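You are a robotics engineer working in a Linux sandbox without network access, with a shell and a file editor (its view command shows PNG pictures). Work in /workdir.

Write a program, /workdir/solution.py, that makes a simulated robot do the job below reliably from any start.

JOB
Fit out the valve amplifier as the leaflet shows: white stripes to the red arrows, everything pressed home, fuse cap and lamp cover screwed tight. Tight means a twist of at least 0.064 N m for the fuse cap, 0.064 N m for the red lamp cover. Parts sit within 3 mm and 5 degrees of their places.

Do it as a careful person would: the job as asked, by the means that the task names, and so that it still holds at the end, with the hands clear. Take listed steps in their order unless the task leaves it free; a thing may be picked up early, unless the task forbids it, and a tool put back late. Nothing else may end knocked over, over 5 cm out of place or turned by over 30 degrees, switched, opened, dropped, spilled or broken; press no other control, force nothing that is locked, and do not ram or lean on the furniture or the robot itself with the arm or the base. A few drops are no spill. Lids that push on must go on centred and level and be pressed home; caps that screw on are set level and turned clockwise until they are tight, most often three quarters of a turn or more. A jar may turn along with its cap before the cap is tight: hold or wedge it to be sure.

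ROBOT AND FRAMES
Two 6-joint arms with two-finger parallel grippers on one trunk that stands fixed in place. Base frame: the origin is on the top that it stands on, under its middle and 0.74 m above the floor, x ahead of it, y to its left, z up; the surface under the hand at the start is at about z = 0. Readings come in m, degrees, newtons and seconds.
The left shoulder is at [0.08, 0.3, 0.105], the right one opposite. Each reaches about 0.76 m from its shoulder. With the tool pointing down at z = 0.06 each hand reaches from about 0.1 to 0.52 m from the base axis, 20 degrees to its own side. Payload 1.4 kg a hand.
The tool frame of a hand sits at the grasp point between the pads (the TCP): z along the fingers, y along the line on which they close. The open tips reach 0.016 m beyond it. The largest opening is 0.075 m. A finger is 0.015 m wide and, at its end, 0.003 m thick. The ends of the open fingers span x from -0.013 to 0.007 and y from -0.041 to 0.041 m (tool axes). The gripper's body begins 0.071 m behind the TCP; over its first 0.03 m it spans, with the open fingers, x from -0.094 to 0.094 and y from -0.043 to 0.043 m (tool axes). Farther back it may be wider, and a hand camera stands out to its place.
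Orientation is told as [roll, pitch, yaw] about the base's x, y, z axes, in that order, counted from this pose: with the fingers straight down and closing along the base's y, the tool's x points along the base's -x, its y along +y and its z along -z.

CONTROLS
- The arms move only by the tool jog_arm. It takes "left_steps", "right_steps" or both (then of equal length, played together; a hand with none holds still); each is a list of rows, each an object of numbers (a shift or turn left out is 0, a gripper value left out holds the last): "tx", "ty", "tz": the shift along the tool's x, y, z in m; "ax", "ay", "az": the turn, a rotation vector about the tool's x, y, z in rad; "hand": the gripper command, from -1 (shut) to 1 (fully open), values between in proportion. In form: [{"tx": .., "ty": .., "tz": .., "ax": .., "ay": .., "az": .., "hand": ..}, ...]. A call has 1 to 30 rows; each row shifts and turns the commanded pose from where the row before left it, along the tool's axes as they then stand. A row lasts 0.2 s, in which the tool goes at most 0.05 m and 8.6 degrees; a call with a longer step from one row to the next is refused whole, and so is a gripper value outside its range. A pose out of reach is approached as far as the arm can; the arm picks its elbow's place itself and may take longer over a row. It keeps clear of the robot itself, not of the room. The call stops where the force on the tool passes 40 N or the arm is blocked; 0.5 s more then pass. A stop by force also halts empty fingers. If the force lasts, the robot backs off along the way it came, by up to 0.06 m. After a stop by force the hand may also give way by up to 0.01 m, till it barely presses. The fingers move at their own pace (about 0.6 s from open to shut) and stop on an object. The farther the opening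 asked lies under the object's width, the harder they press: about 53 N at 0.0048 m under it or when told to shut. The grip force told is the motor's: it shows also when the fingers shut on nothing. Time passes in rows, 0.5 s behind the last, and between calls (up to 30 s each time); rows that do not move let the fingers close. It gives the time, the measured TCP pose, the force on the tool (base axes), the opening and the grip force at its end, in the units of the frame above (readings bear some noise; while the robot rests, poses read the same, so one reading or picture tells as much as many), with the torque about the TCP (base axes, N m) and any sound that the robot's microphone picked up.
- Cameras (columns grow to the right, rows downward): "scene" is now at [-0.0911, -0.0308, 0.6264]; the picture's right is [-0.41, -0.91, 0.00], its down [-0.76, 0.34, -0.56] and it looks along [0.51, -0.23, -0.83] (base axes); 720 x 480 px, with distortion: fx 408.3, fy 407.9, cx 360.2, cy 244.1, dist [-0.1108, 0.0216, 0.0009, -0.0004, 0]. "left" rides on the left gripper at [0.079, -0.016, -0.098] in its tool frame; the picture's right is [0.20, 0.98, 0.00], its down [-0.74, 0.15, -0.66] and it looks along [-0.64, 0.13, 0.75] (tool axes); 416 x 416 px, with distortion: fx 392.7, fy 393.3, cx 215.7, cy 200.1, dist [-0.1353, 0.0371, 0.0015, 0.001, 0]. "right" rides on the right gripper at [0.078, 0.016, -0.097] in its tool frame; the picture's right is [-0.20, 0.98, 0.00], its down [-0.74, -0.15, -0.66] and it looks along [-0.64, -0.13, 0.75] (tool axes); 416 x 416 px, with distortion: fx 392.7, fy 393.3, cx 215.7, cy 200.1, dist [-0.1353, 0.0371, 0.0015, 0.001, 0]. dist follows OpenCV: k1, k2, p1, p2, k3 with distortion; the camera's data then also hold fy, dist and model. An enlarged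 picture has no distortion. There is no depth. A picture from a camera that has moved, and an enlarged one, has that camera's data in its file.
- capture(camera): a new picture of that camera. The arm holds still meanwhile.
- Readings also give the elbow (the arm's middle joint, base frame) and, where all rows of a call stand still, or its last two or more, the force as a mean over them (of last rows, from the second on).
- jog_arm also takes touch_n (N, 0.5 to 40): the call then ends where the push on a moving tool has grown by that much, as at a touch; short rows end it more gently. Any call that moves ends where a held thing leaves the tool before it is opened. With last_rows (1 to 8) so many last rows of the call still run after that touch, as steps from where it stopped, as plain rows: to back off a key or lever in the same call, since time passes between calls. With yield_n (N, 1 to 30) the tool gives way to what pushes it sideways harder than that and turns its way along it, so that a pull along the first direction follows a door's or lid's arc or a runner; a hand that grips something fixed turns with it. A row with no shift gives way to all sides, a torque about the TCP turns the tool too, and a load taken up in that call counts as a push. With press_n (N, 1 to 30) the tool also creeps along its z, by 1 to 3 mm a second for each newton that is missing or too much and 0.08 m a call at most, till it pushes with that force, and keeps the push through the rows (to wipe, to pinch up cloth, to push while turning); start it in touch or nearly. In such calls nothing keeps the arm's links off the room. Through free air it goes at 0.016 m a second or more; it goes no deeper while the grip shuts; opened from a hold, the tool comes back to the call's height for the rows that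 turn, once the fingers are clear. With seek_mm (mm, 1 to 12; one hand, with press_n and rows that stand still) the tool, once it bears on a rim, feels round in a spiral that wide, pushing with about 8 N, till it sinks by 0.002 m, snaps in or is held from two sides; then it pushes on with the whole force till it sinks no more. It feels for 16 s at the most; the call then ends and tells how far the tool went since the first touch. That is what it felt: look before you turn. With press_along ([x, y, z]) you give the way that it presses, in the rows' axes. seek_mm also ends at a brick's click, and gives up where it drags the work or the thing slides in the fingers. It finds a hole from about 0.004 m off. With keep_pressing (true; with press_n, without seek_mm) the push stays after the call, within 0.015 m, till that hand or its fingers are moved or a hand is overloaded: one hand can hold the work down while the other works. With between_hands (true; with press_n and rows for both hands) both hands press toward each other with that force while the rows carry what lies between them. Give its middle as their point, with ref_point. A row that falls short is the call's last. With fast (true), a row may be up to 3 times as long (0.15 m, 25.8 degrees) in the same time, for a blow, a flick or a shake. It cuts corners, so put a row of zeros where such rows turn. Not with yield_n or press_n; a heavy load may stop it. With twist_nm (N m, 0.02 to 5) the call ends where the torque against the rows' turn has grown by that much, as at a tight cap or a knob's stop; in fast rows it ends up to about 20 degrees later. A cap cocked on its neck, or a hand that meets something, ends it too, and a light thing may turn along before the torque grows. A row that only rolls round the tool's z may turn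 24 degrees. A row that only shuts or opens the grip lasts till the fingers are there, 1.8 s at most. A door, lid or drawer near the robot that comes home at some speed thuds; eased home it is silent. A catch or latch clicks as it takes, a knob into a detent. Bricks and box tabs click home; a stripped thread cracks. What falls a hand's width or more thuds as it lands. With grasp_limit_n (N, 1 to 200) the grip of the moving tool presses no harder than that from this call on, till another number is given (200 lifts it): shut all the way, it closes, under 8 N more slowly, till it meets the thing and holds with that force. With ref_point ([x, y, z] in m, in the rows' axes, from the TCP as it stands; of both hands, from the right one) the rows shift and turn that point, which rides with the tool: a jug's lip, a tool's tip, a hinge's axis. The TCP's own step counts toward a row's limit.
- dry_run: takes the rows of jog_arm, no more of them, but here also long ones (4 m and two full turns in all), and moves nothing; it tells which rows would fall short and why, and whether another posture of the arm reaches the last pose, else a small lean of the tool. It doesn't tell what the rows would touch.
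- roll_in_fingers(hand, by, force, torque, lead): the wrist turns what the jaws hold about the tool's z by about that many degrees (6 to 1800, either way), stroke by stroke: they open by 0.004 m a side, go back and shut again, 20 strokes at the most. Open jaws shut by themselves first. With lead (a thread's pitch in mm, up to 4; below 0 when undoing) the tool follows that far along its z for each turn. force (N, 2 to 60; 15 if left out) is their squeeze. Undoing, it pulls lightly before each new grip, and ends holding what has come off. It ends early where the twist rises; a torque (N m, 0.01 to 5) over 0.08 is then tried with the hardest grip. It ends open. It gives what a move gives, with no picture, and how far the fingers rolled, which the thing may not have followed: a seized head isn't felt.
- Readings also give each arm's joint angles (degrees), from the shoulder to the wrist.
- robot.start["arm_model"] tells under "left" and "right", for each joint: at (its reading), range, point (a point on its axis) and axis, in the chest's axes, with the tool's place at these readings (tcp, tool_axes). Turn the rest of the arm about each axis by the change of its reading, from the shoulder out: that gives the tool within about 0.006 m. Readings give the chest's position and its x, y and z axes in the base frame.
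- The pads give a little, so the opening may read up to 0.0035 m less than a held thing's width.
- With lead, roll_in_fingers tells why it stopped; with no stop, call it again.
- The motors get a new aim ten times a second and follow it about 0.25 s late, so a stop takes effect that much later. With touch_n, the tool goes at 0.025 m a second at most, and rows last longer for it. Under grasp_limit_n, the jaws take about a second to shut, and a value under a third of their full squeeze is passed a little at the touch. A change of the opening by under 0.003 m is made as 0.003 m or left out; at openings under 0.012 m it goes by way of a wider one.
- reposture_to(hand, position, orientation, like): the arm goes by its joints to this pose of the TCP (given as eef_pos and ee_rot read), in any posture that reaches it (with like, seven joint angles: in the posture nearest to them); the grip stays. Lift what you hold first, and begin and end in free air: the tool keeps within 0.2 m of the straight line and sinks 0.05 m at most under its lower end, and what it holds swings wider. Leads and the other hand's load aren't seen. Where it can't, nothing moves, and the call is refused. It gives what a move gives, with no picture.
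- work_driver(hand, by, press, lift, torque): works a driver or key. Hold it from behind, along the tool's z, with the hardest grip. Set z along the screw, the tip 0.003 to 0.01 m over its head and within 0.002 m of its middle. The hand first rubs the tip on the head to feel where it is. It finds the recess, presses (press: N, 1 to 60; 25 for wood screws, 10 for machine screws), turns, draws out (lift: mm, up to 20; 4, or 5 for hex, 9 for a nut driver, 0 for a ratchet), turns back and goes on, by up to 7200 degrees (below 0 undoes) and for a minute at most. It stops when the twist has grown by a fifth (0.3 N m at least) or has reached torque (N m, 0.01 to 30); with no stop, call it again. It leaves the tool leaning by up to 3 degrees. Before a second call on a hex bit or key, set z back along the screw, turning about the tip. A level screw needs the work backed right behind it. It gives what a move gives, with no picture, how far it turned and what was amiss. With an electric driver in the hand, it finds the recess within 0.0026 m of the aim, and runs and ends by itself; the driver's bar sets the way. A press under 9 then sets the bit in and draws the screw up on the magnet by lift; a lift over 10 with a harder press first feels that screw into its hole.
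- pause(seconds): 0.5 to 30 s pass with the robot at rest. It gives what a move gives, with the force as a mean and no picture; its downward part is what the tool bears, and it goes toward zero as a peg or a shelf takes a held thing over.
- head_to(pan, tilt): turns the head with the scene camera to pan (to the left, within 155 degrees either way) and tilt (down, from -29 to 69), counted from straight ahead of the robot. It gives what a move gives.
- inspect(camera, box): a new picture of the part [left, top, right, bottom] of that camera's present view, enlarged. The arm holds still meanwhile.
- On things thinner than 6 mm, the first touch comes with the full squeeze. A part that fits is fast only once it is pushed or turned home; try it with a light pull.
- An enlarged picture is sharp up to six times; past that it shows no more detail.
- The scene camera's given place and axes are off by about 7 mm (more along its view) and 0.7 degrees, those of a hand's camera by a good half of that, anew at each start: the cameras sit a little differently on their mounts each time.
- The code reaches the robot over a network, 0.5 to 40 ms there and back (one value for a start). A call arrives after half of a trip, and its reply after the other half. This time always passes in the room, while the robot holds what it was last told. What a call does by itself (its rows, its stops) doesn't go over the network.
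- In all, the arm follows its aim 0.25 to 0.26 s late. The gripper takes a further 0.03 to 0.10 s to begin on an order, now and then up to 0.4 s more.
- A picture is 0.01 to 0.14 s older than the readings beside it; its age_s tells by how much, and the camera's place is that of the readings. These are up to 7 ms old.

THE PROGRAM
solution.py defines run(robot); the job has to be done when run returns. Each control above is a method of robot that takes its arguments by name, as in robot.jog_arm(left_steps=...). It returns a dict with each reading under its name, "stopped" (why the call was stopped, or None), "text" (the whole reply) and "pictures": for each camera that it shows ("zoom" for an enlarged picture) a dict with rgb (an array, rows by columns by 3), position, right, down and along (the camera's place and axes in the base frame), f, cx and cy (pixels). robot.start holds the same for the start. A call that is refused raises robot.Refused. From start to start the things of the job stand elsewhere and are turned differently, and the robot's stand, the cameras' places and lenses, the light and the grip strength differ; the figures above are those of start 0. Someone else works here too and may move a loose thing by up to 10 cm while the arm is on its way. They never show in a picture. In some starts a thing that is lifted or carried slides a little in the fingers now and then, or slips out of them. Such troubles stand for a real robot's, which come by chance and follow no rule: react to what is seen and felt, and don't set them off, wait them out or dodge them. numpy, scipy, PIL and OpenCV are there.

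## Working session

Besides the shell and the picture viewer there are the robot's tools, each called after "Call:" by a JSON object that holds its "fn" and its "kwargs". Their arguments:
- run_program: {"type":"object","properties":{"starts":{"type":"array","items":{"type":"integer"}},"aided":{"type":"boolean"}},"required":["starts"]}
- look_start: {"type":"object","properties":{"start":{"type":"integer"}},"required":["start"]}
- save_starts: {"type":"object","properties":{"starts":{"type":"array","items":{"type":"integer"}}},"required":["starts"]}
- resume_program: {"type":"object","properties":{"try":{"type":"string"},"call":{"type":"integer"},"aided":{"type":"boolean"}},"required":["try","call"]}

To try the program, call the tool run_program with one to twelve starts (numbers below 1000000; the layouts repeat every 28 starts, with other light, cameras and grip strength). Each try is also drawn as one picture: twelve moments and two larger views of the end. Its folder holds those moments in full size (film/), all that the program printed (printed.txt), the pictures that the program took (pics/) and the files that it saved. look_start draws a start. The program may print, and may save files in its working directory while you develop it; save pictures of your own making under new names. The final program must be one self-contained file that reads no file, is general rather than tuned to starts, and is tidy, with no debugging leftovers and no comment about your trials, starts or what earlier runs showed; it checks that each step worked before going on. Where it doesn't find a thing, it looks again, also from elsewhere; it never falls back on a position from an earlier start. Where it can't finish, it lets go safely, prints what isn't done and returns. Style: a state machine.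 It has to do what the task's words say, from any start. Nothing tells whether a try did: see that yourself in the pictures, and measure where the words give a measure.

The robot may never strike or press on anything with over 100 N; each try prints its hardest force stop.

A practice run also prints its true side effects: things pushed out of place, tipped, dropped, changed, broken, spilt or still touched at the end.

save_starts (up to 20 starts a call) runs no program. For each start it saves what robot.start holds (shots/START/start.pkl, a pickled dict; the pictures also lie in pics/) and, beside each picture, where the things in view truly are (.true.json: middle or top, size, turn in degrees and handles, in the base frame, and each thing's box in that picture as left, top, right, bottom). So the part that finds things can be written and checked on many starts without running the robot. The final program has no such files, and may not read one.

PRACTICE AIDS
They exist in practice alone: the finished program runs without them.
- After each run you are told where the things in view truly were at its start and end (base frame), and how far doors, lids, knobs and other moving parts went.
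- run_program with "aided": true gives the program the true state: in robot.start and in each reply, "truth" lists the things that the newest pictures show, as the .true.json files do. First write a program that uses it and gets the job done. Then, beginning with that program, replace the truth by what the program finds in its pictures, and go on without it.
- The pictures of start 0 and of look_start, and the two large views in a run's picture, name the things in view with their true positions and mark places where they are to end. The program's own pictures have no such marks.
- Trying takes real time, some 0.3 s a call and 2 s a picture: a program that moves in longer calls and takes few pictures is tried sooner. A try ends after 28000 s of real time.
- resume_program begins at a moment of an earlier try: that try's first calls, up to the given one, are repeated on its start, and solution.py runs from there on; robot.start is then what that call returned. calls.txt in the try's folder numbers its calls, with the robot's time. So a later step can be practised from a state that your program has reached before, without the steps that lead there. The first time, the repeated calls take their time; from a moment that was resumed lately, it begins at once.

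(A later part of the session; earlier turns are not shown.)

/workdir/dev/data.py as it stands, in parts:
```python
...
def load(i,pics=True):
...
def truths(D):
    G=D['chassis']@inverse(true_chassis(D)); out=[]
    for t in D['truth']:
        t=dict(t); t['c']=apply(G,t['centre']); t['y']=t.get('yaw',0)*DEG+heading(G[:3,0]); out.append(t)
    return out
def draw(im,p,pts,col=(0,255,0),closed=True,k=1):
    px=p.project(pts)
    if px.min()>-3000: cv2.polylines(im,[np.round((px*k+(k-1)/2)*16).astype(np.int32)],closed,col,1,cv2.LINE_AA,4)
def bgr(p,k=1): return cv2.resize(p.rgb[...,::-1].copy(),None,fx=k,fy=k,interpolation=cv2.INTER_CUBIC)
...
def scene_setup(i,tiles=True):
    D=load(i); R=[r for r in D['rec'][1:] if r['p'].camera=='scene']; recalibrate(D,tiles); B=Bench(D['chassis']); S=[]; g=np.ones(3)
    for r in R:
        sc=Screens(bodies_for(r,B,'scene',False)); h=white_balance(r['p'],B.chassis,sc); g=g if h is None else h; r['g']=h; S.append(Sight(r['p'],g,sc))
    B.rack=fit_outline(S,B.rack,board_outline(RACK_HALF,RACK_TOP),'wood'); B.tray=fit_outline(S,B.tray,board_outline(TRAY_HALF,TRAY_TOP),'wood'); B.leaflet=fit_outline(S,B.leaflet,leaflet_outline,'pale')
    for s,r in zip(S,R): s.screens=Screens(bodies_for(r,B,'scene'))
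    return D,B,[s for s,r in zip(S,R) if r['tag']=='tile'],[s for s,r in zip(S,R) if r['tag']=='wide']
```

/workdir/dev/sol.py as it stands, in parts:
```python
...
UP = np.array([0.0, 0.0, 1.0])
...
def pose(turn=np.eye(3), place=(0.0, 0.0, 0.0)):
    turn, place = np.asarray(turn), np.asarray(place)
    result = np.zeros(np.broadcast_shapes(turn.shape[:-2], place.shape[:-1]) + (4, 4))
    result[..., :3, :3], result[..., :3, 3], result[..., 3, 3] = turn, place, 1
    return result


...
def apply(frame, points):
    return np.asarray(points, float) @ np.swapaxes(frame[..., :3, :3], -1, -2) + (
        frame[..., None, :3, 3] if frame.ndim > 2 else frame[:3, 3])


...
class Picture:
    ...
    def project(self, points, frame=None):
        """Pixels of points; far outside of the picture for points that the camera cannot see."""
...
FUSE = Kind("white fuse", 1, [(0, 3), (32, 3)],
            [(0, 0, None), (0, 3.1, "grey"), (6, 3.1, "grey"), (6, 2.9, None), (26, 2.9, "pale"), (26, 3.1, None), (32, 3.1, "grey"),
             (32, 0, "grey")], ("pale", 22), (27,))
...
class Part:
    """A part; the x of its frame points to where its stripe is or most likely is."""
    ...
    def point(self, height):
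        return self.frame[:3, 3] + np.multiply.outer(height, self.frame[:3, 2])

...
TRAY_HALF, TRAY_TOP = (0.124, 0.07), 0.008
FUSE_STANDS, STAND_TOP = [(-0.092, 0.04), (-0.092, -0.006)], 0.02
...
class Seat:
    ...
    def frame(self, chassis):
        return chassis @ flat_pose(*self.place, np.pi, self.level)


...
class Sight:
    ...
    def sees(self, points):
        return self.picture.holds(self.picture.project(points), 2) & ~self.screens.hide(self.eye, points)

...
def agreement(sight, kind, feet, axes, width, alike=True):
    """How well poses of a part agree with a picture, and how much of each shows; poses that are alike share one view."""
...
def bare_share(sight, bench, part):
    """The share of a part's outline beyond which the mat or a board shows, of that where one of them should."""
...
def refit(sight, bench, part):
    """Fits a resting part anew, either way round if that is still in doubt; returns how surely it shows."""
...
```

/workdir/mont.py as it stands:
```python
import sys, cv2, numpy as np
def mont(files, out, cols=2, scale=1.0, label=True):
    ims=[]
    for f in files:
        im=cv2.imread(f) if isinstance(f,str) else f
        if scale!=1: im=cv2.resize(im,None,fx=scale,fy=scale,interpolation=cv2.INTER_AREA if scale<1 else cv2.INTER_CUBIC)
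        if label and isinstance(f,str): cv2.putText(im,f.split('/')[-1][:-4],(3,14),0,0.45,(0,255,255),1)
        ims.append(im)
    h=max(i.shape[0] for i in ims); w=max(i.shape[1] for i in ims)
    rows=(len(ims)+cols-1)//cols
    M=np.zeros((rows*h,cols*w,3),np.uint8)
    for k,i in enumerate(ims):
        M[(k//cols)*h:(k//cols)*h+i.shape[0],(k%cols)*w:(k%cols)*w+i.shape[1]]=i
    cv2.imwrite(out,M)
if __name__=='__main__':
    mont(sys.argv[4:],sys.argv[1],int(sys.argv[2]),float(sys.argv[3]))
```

View /tmp/a.png

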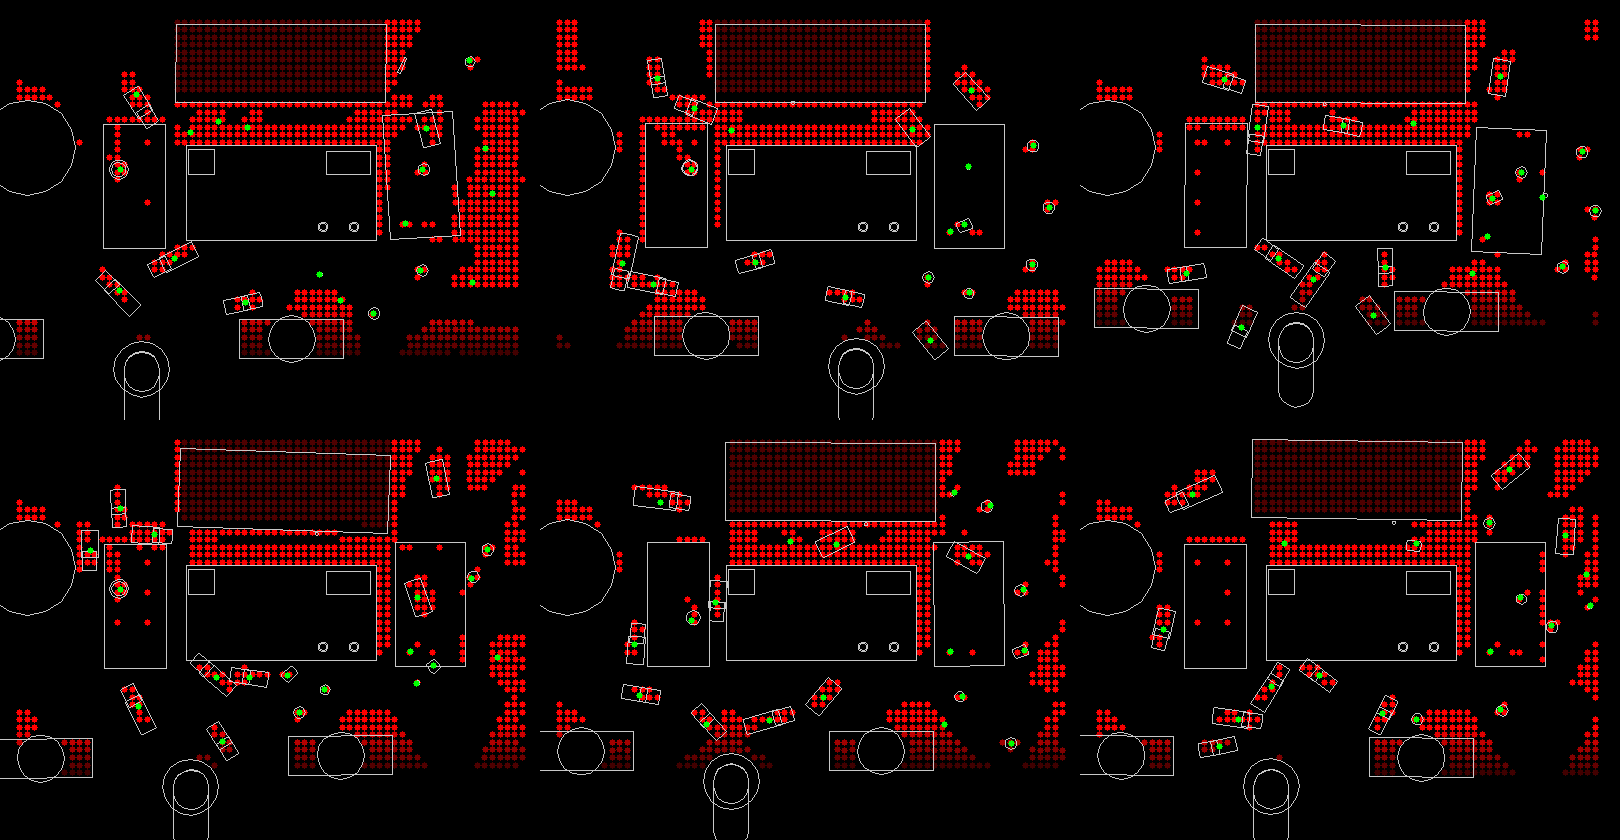

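```bash
cd /workdir; cat > /tmp/w/fuse.py <<'E'
import sys; sys.path.insert(0,'/workdir/dev')
from data import *
ims=[]
for i in (0,2,5,9,13,17):
    D,B,tiles,wides=scene_setup(i); T=[t for t in truths(D) if t['name']=='white fuse']
    for foot in apply(B.tray, np.insert(FUSE_STANDS, 2, TRAY_TOP, axis=1)):
      for s in tiles:
        if s.sees(foot+.025*UP):
            f=Part(FUSE,pose(place=foot)); q=refit(s,B,f); sc=agreement(s,FUSE,f.frame[None,:3,3],f.frame[None,:3,2],.0008)
            print(i,'q %.2f'%q,'%.2f %.2f'%(sc[0][0],sc[1][0]),'bare %.2f'%bare_share(s,B,f),(f.frame[:3,3]-foot)*1000,[(t['c']-foot)*1000 for t in T])
            if T and np.linalg.norm(T[0]['c'][:2]-foot[:2])<.02:
                im=bgr(s.picture,4); draw(im,s.picture,f.point(np.array([0,.032])),closed=False,k=4); c=(s.picture.project(foot+.015*UP)*4).astype(int); im=np.pad(im,((150,150),(150,150),(0,0)))[c[1]:c[1]+300,c[0]:c[0]+300]; ims.append(im)
mont(ims,'/tmp/a.png',5)
E
rm -f /tmp/a.png; export OMP_NUM_THREADS=1 OPENBLAS_NUM_THREADS=1; time python3 /tmp/w/fuse.py
```

```text
0 q 0.17 -0.12 1.00 bare 0.60 [0. 0. 0.] [array([-2. , -2.6, 16. ])]
0 q 0.16 -0.13 1.00 bare 0.61 [0. 0. 0.] [array([-2. , -2.6, 16. ])]
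0 q 0.20 -0.06 1.00 bare 0.56 [0. 0. 0.] [array([-2. , -2.6, 16. ])]
0 q 0.20 0.28 1.00 bare 0.59 [ 1.3 -8.3  0. ] [array([-2. , -2.6, 16. ])]
0 q -0.05 -0.15 1.00 bare 0.76 [0. 0. 0.] [array([-4.7, 43.3, 16. ])]
0 q -0.10 -0.16 1.00 bare 0.78 [0. 0. 0.] [array([-4.7, 43.3, 16. ])]
2 q 0.20 0.32 1.00 bare 0.55 [ 3.5 -0.1  0. ] [array([ 3.3, -0.3, 16. ])]
2 q 0.17 0.13 1.00 bare 0.57 [0. 0. 0.] [array([ 3.3, -0.3, 16. ])]
2 q 0.15 0.12 1.00 bare 0.53 [0. 0. 0.] [array([ 3.3, -0.3, 16. ])]
2 q 0.20 0.34 1.00 bare 0.53 [ 3.3 -0.4  0. ] [array([ 3.3, -0.3, 16. ])]
2 q -0.04 -0.12 1.00 bare 0.73 [0. 0. 0.] [array([ 3.1, 45.7, 16. ])]
2 q -0.08 -0.15 1.00 bare 0.69 [0. 0. 0.] [array([ 3.1, 45.7, 16. ])]
2 q -0.04 -0.13 1.00 bare 0.69 [0. 0. 0.] [array([ 3.1, 45.7, 16. ])]
2 q -0.06 -0.14 1.00 bare 0.75 [0. 0. 0.] [array([ 3.1, 45.7, 16. ])]
5 q 0.25 0.33 1.00 bare 0.62 [ 3.3 -6.4  0. ] [array([-0.6, -0.6, 16. ])]
5 q 0.18 0.04 1.00 bare 0.47 [0. 0. 0.] [array([-0.6, -0.6, 16. ])]
5 q 0.15 0.15 1.00 bare 0.48 [0. 0. 0.] [array([-0.6, -0.6, 16. ])]
5 q 0.21 0.34 1.00 bare 0.54 [ 3.2 -5.6  0. ] [array([-0.6, -0.6, 16. ])]
5 q 0.19 0.20 1.00 bare 0.44 [0. 0. 0.] [array([-0.6, -0.6, 16. ])]
5 q -0.06 -0.13 1.00 bare 0.75 [0. 0. 0.] [array([ 0.9, 45.4, 16. ])]
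5 q -0.06 -0.14 1.00 bare 0.65 [0. 0. 0.] [array([ 0.9, 45.4, 16. ])]
5 q -0.06 -0.13 1.00 bare 0.64 [0. 0. 0.] [array([ 0.9, 45.4, 16. ])]
5 q -0.07 -0.14 1.00 bare 0.67 [0. 0. 0.] [array([ 0.9, 45.4, 16. ])]
9 q 0.24 0.33 1.00 bare 0.59 [ 4.5 -7.   0. ] [array([-1.1,  0.6, 16. ])]
9 q 0.21 0.33 1.00 bare 0.55 [ 5.2 -7.9  0. ] [array([-1.1,  0.6, 16. ])]
9 q 0.22 0.32 1.00 bare 0.58 [ 4.5 -7.6  0. ] [array([-1.1,  0.6, 16. ])]
9 q 0.23 0.34 1.00 bare 0.58 [ 4.5 -7.6  0. ] [array([-1.1,  0.6, 16. ])]
9 q -0.06 -0.14 1.00 bare 0.73 [0. 0. 0.] [array([-0.7, 46.6, 16. ])]
9 q -0.07 -0.14 1.00 bare 0.68 [0. 0. 0.] [array([-0.7, 46.6, 16. ])]
9 q -0.06 -0.13 1.00 bare 0.73 [0. 0. 0.] [array([-0.7, 46.6, 16. ])]
9 q -0.06 -0.15 1.00 bare 0.67 [0. 0. 0.] [array([-0.7, 46.6, 16. ])]
13 q 0.27 0.37 1.00 bare 0.61 [ 3.9 -1.4  0. ] [array([-1.8, -0.8, 16. ])]
13 q 0.24 0.34 1.00 bare 0.58 [ 4.2 -1.8  0. ] [array([-1.8, -0.8, 16. ])]
13 q 0.21 0.31 1.00 bare 0.57 [ 3.7 -5.5  0. ] [array([-1.8, -0.8, 16. ])]
13 q 0.25 0.35 1.00 bare 0.59 [ 2.9 -4.8  0. ] [array([-1.8, -0.8, 16. ])]
13 q -0.05 -0.16 1.00 bare 0.57 [0. 0. 0.] [array([-2.2, 45.2, 16. ])]
13 q -0.07 -0.17 1.00 bare 0.55 [0. 0. 0.] [array([-2.2, 45.2, 16. ])]
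13 q -0.06 -0.16 1.00 bare 0.67 [0. 0. 0.] [array([-2.2, 45.2, 16. ])]
13 q -0.06 -0.16 1.00 bare 0.73 [0. 0. 0.] [array([-2.2, 45.2, 16. ])]
17 q 0.24 0.33 1.00 bare 0.59 [ 3.8 -8.   0. ] [array([-0.8,  1.1, 16. ])]
17 q 0.24 0.34 1.00 bare 0.59 [ 3.3 -7.6  0. ] [array([-0.8,  1.1, 16. ])]
17 q 0.26 0.35 1.00 bare 0.61 [ 4.7 -7.3  0. ] [array([-0.8,  1.1, 16. ])]
17 q 0.25 0.33 1.00 bare 0.62 [ 4.7 -7.6  0. ] [array([-0.8,  1.1, 16. ])]
17 q -0.06 -0.15 1.00 bare 0.71 [0. 0. 0.] [array([-1.3, 47.1, 16. ])]
17 q -0.07 -0.15 1.00 bare 0.73 [0. 0. 0.] [array([-1.3, 47.1, 16. ])]
17 q -0.03 -0.13 1.00 bare 0.74 [0. 0. 0.] [array([-1.3, 47.1, 16. ])]
17 q -0.07 -0.14 1.00 bare 0.73 [0. 0. 0.] [array([-1.3, 47.1, 16. ])]
real	0m15.243s
user	0m14.255s
sys	0m1.042s
```

View /tmp/a.png

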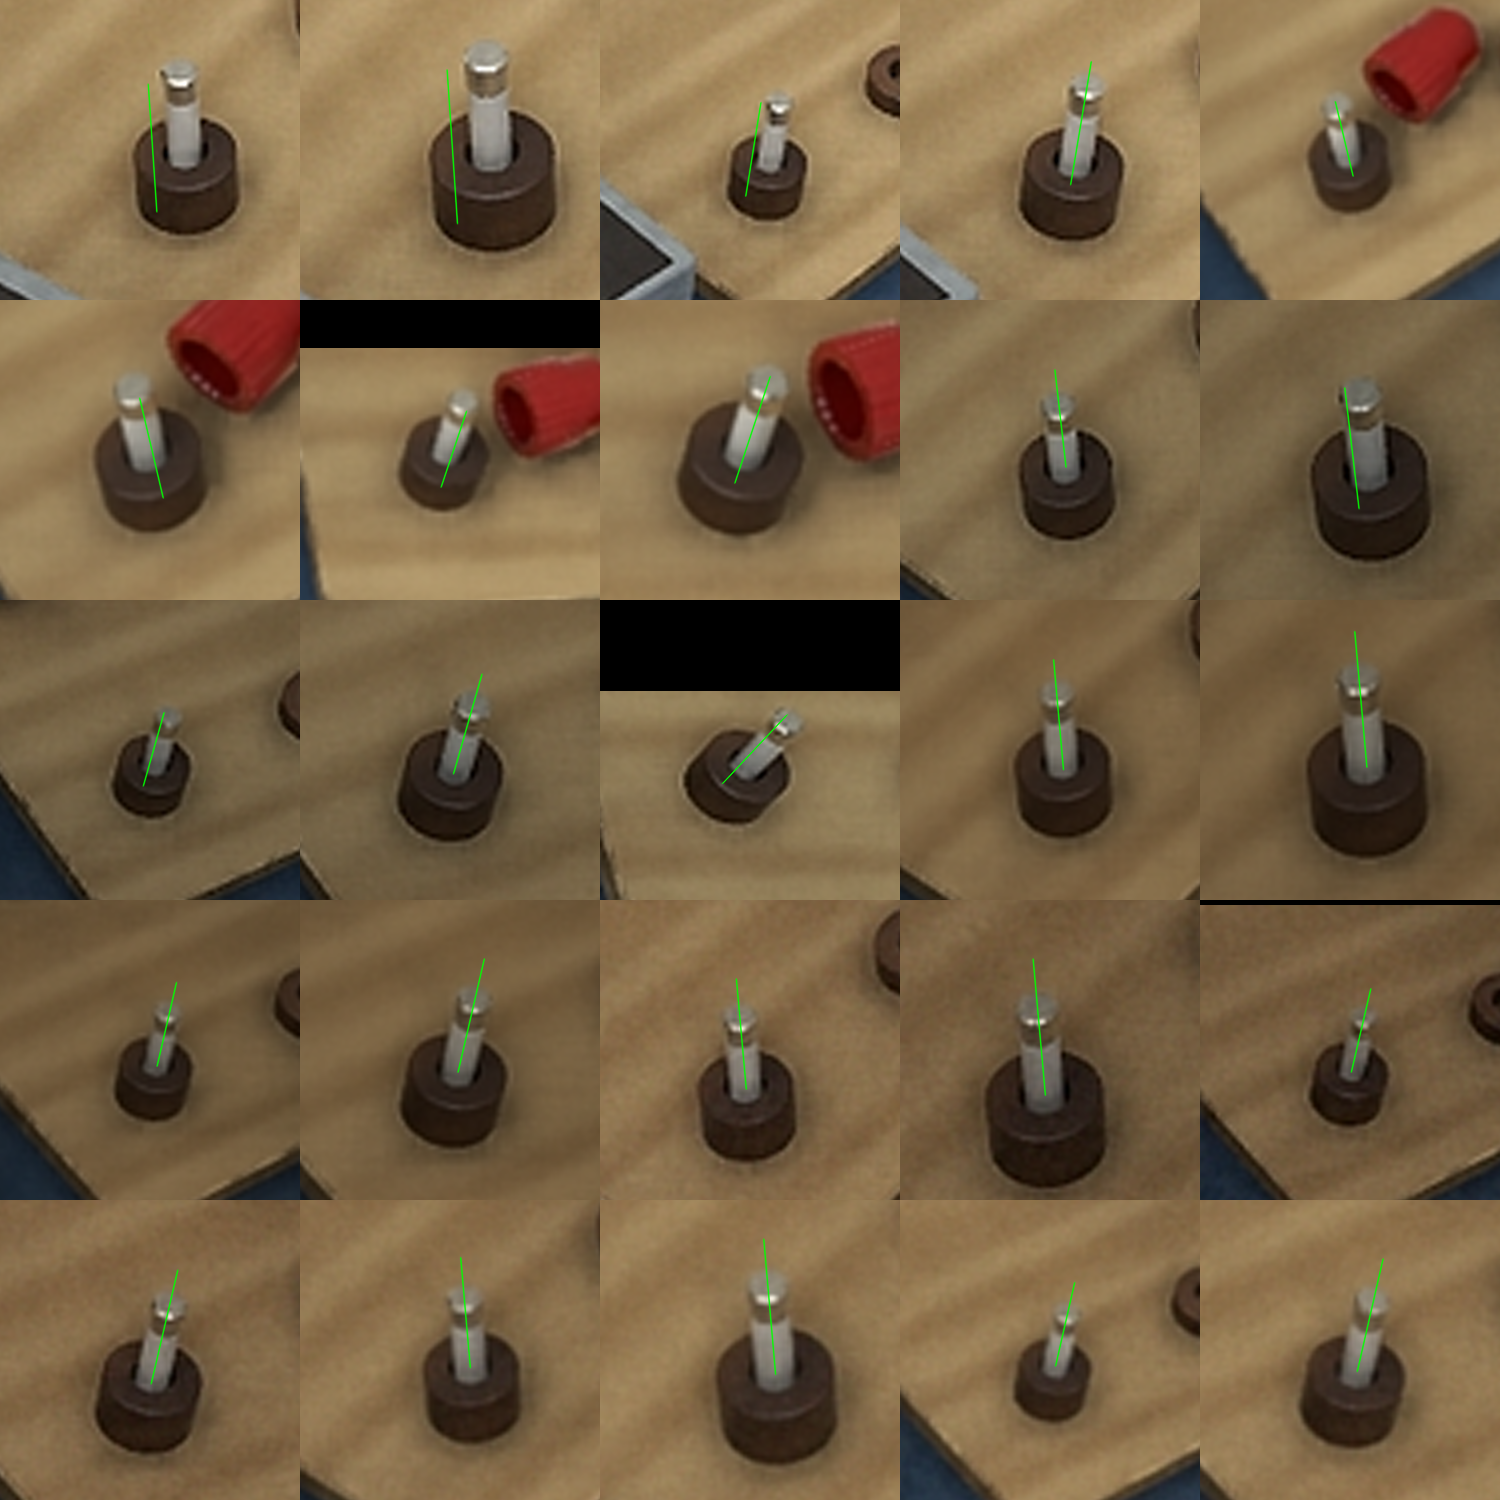

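```bash
cd /workdir; grep -rh "heard" runs/01[0-2]*/log.txt | cut -c1-330 | head -5; grep -rh -i "twist\|STOP" runs/01[0-2]*/log.txt | cut -c1-400 | head -8; python3 - <<'E'
import pickle
s=pickle.load(open('/workdir/shots/0/start.pkl','rb')); print(list(s))
E
export OMP_NUM_THREADS=1 OPENBLAS_NUM_THREADS=1; cd dev; (timeout 250 python3 symb.py 8 9 > /tmp/w/s1.txt &  timeout 250 python3 symb.py 10 11 > /tmp/w/s2.txt; wait); cat /tmp/w/s1.txt /tmp/w/s2.txt
```

```text
 212 d -30 t=106 p [-1.4  0.6 -9.7] F [ 3.   5.2 15.1] tq [-260.   20.  -10.] w 17.5 g 26 heard: snap
 246 roll t=135 p [  0.1   0.9 -10. ] F [2.2 0.3 0.3] tq [-30.  30. -30.] w 74.9 g 0 fingers rolled: 11.0 | strokes: 2 | stopped: the twist at the wrist rose to the torque asked for
 404 seek t=225 p [  2.2   0.8 -11.6] F [ 0.6 -0.3  1.2] tq [70. 30.  0.] w 7.7 g 60 the right tool went since the first touch: [0.0027, -0.0003, -0.0113] | stopped in row 5 (right hand): it sank and bears again, or is held from two sides; the commanded pose is now the measured one
['stopped', 'text', 'clock', 'left_eef_pos', 'left_ee_rot', 'left_contact_force', 'left_ft_torque', 'left_width', 'left_grasp_force', 'left_joint angles', 'left_elbow', 'right_eef_pos', 'right_ee_rot', 'right_contact_force', 'right_ft_torque', 'right_width', 'right_grasp_force', 'right_joint angles', 'right_elbow', 'chest position', 'chest axes', 'head pan, tilt', 'pictures', 'arm_model']
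8 legs 34 36s tallva:l-60h l16S|tallva:l90l l-45h l16S|rectva:!l-64l l-55h l24S|blueca:l-50h l24S|blueca:l-90l l-45h l32S|shorva:l16S|shorva:l-60h l16S|shorva:l90l r60h l24S|valvsh:r-55s l16S|valvsh:r50S|valvsh:r90l l50S|whitfu:r8S|pilobu:r8S|fuseca:r8S|redla:!r105l !l105l r60S|creakn:l8S|creakn:r16S|creakn:r8S|creakn:r-8S
9 legs 36 42s *red :!l130l|tallva:r-60h l32S|tallva:r-60h l8o r16S|rectva:r32S|blueca:l105l r-45h r24S|blueca:!l-44l l-50h r16S|shorva:l-50h l24S|shorva:l105l r-45h r24S|shorva:l90l r-45h r24S|valvsh:r-45s r16S|valvsh:r60s r16S|valvsh:r90l r50S|whitfu:r8S|pilobu:r8S|fuseca:r8S|redla:!l105l !r60S|creakn:r8S|creakn:r8S|creakn:r8S|creakn:r16S
10 legs 34 33s *tall:!l97l|*valv:r-68l|tallva:r-45h r24S|tallva:r-45h r24S|rectva:l120l r-45h r24S|blueca:l-55h r16S|blueca:l-90l r-45h r16S|shorva:r-55h l24S|shorva:l90l r60h r16S|shorva:l-79l r-45h r24S|valvsh:r50S|valvsh:r-60s r16S|valvsh:r90l r50S|whitfu:r8S|pilobu:r8S|fuseca:r16S|redla:!r60S|creakn:r24S|creakn:r-8S|creakn:r32S|-
11 legs 33 47s *crea:NOPUT|tallva:r-55h l32S|tallva:l-45h r16S|rectva:l120l r60h r16S|blueca:r-60h l8o r16S|blueca:l90l r60h r16S|shorva:l24S|shorva:r-55h l24S|shorva:l-55h r16S|valvsh:r-45s r16S|valvsh:r-40s r16S|valvsh:l-50s r16S|whitfu:r8S|-|fuseca:r8S|redla:!r94l !r60S|creakn:r8S|creakn:r8S|creakn:r32S|creakn:NOPUT
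```

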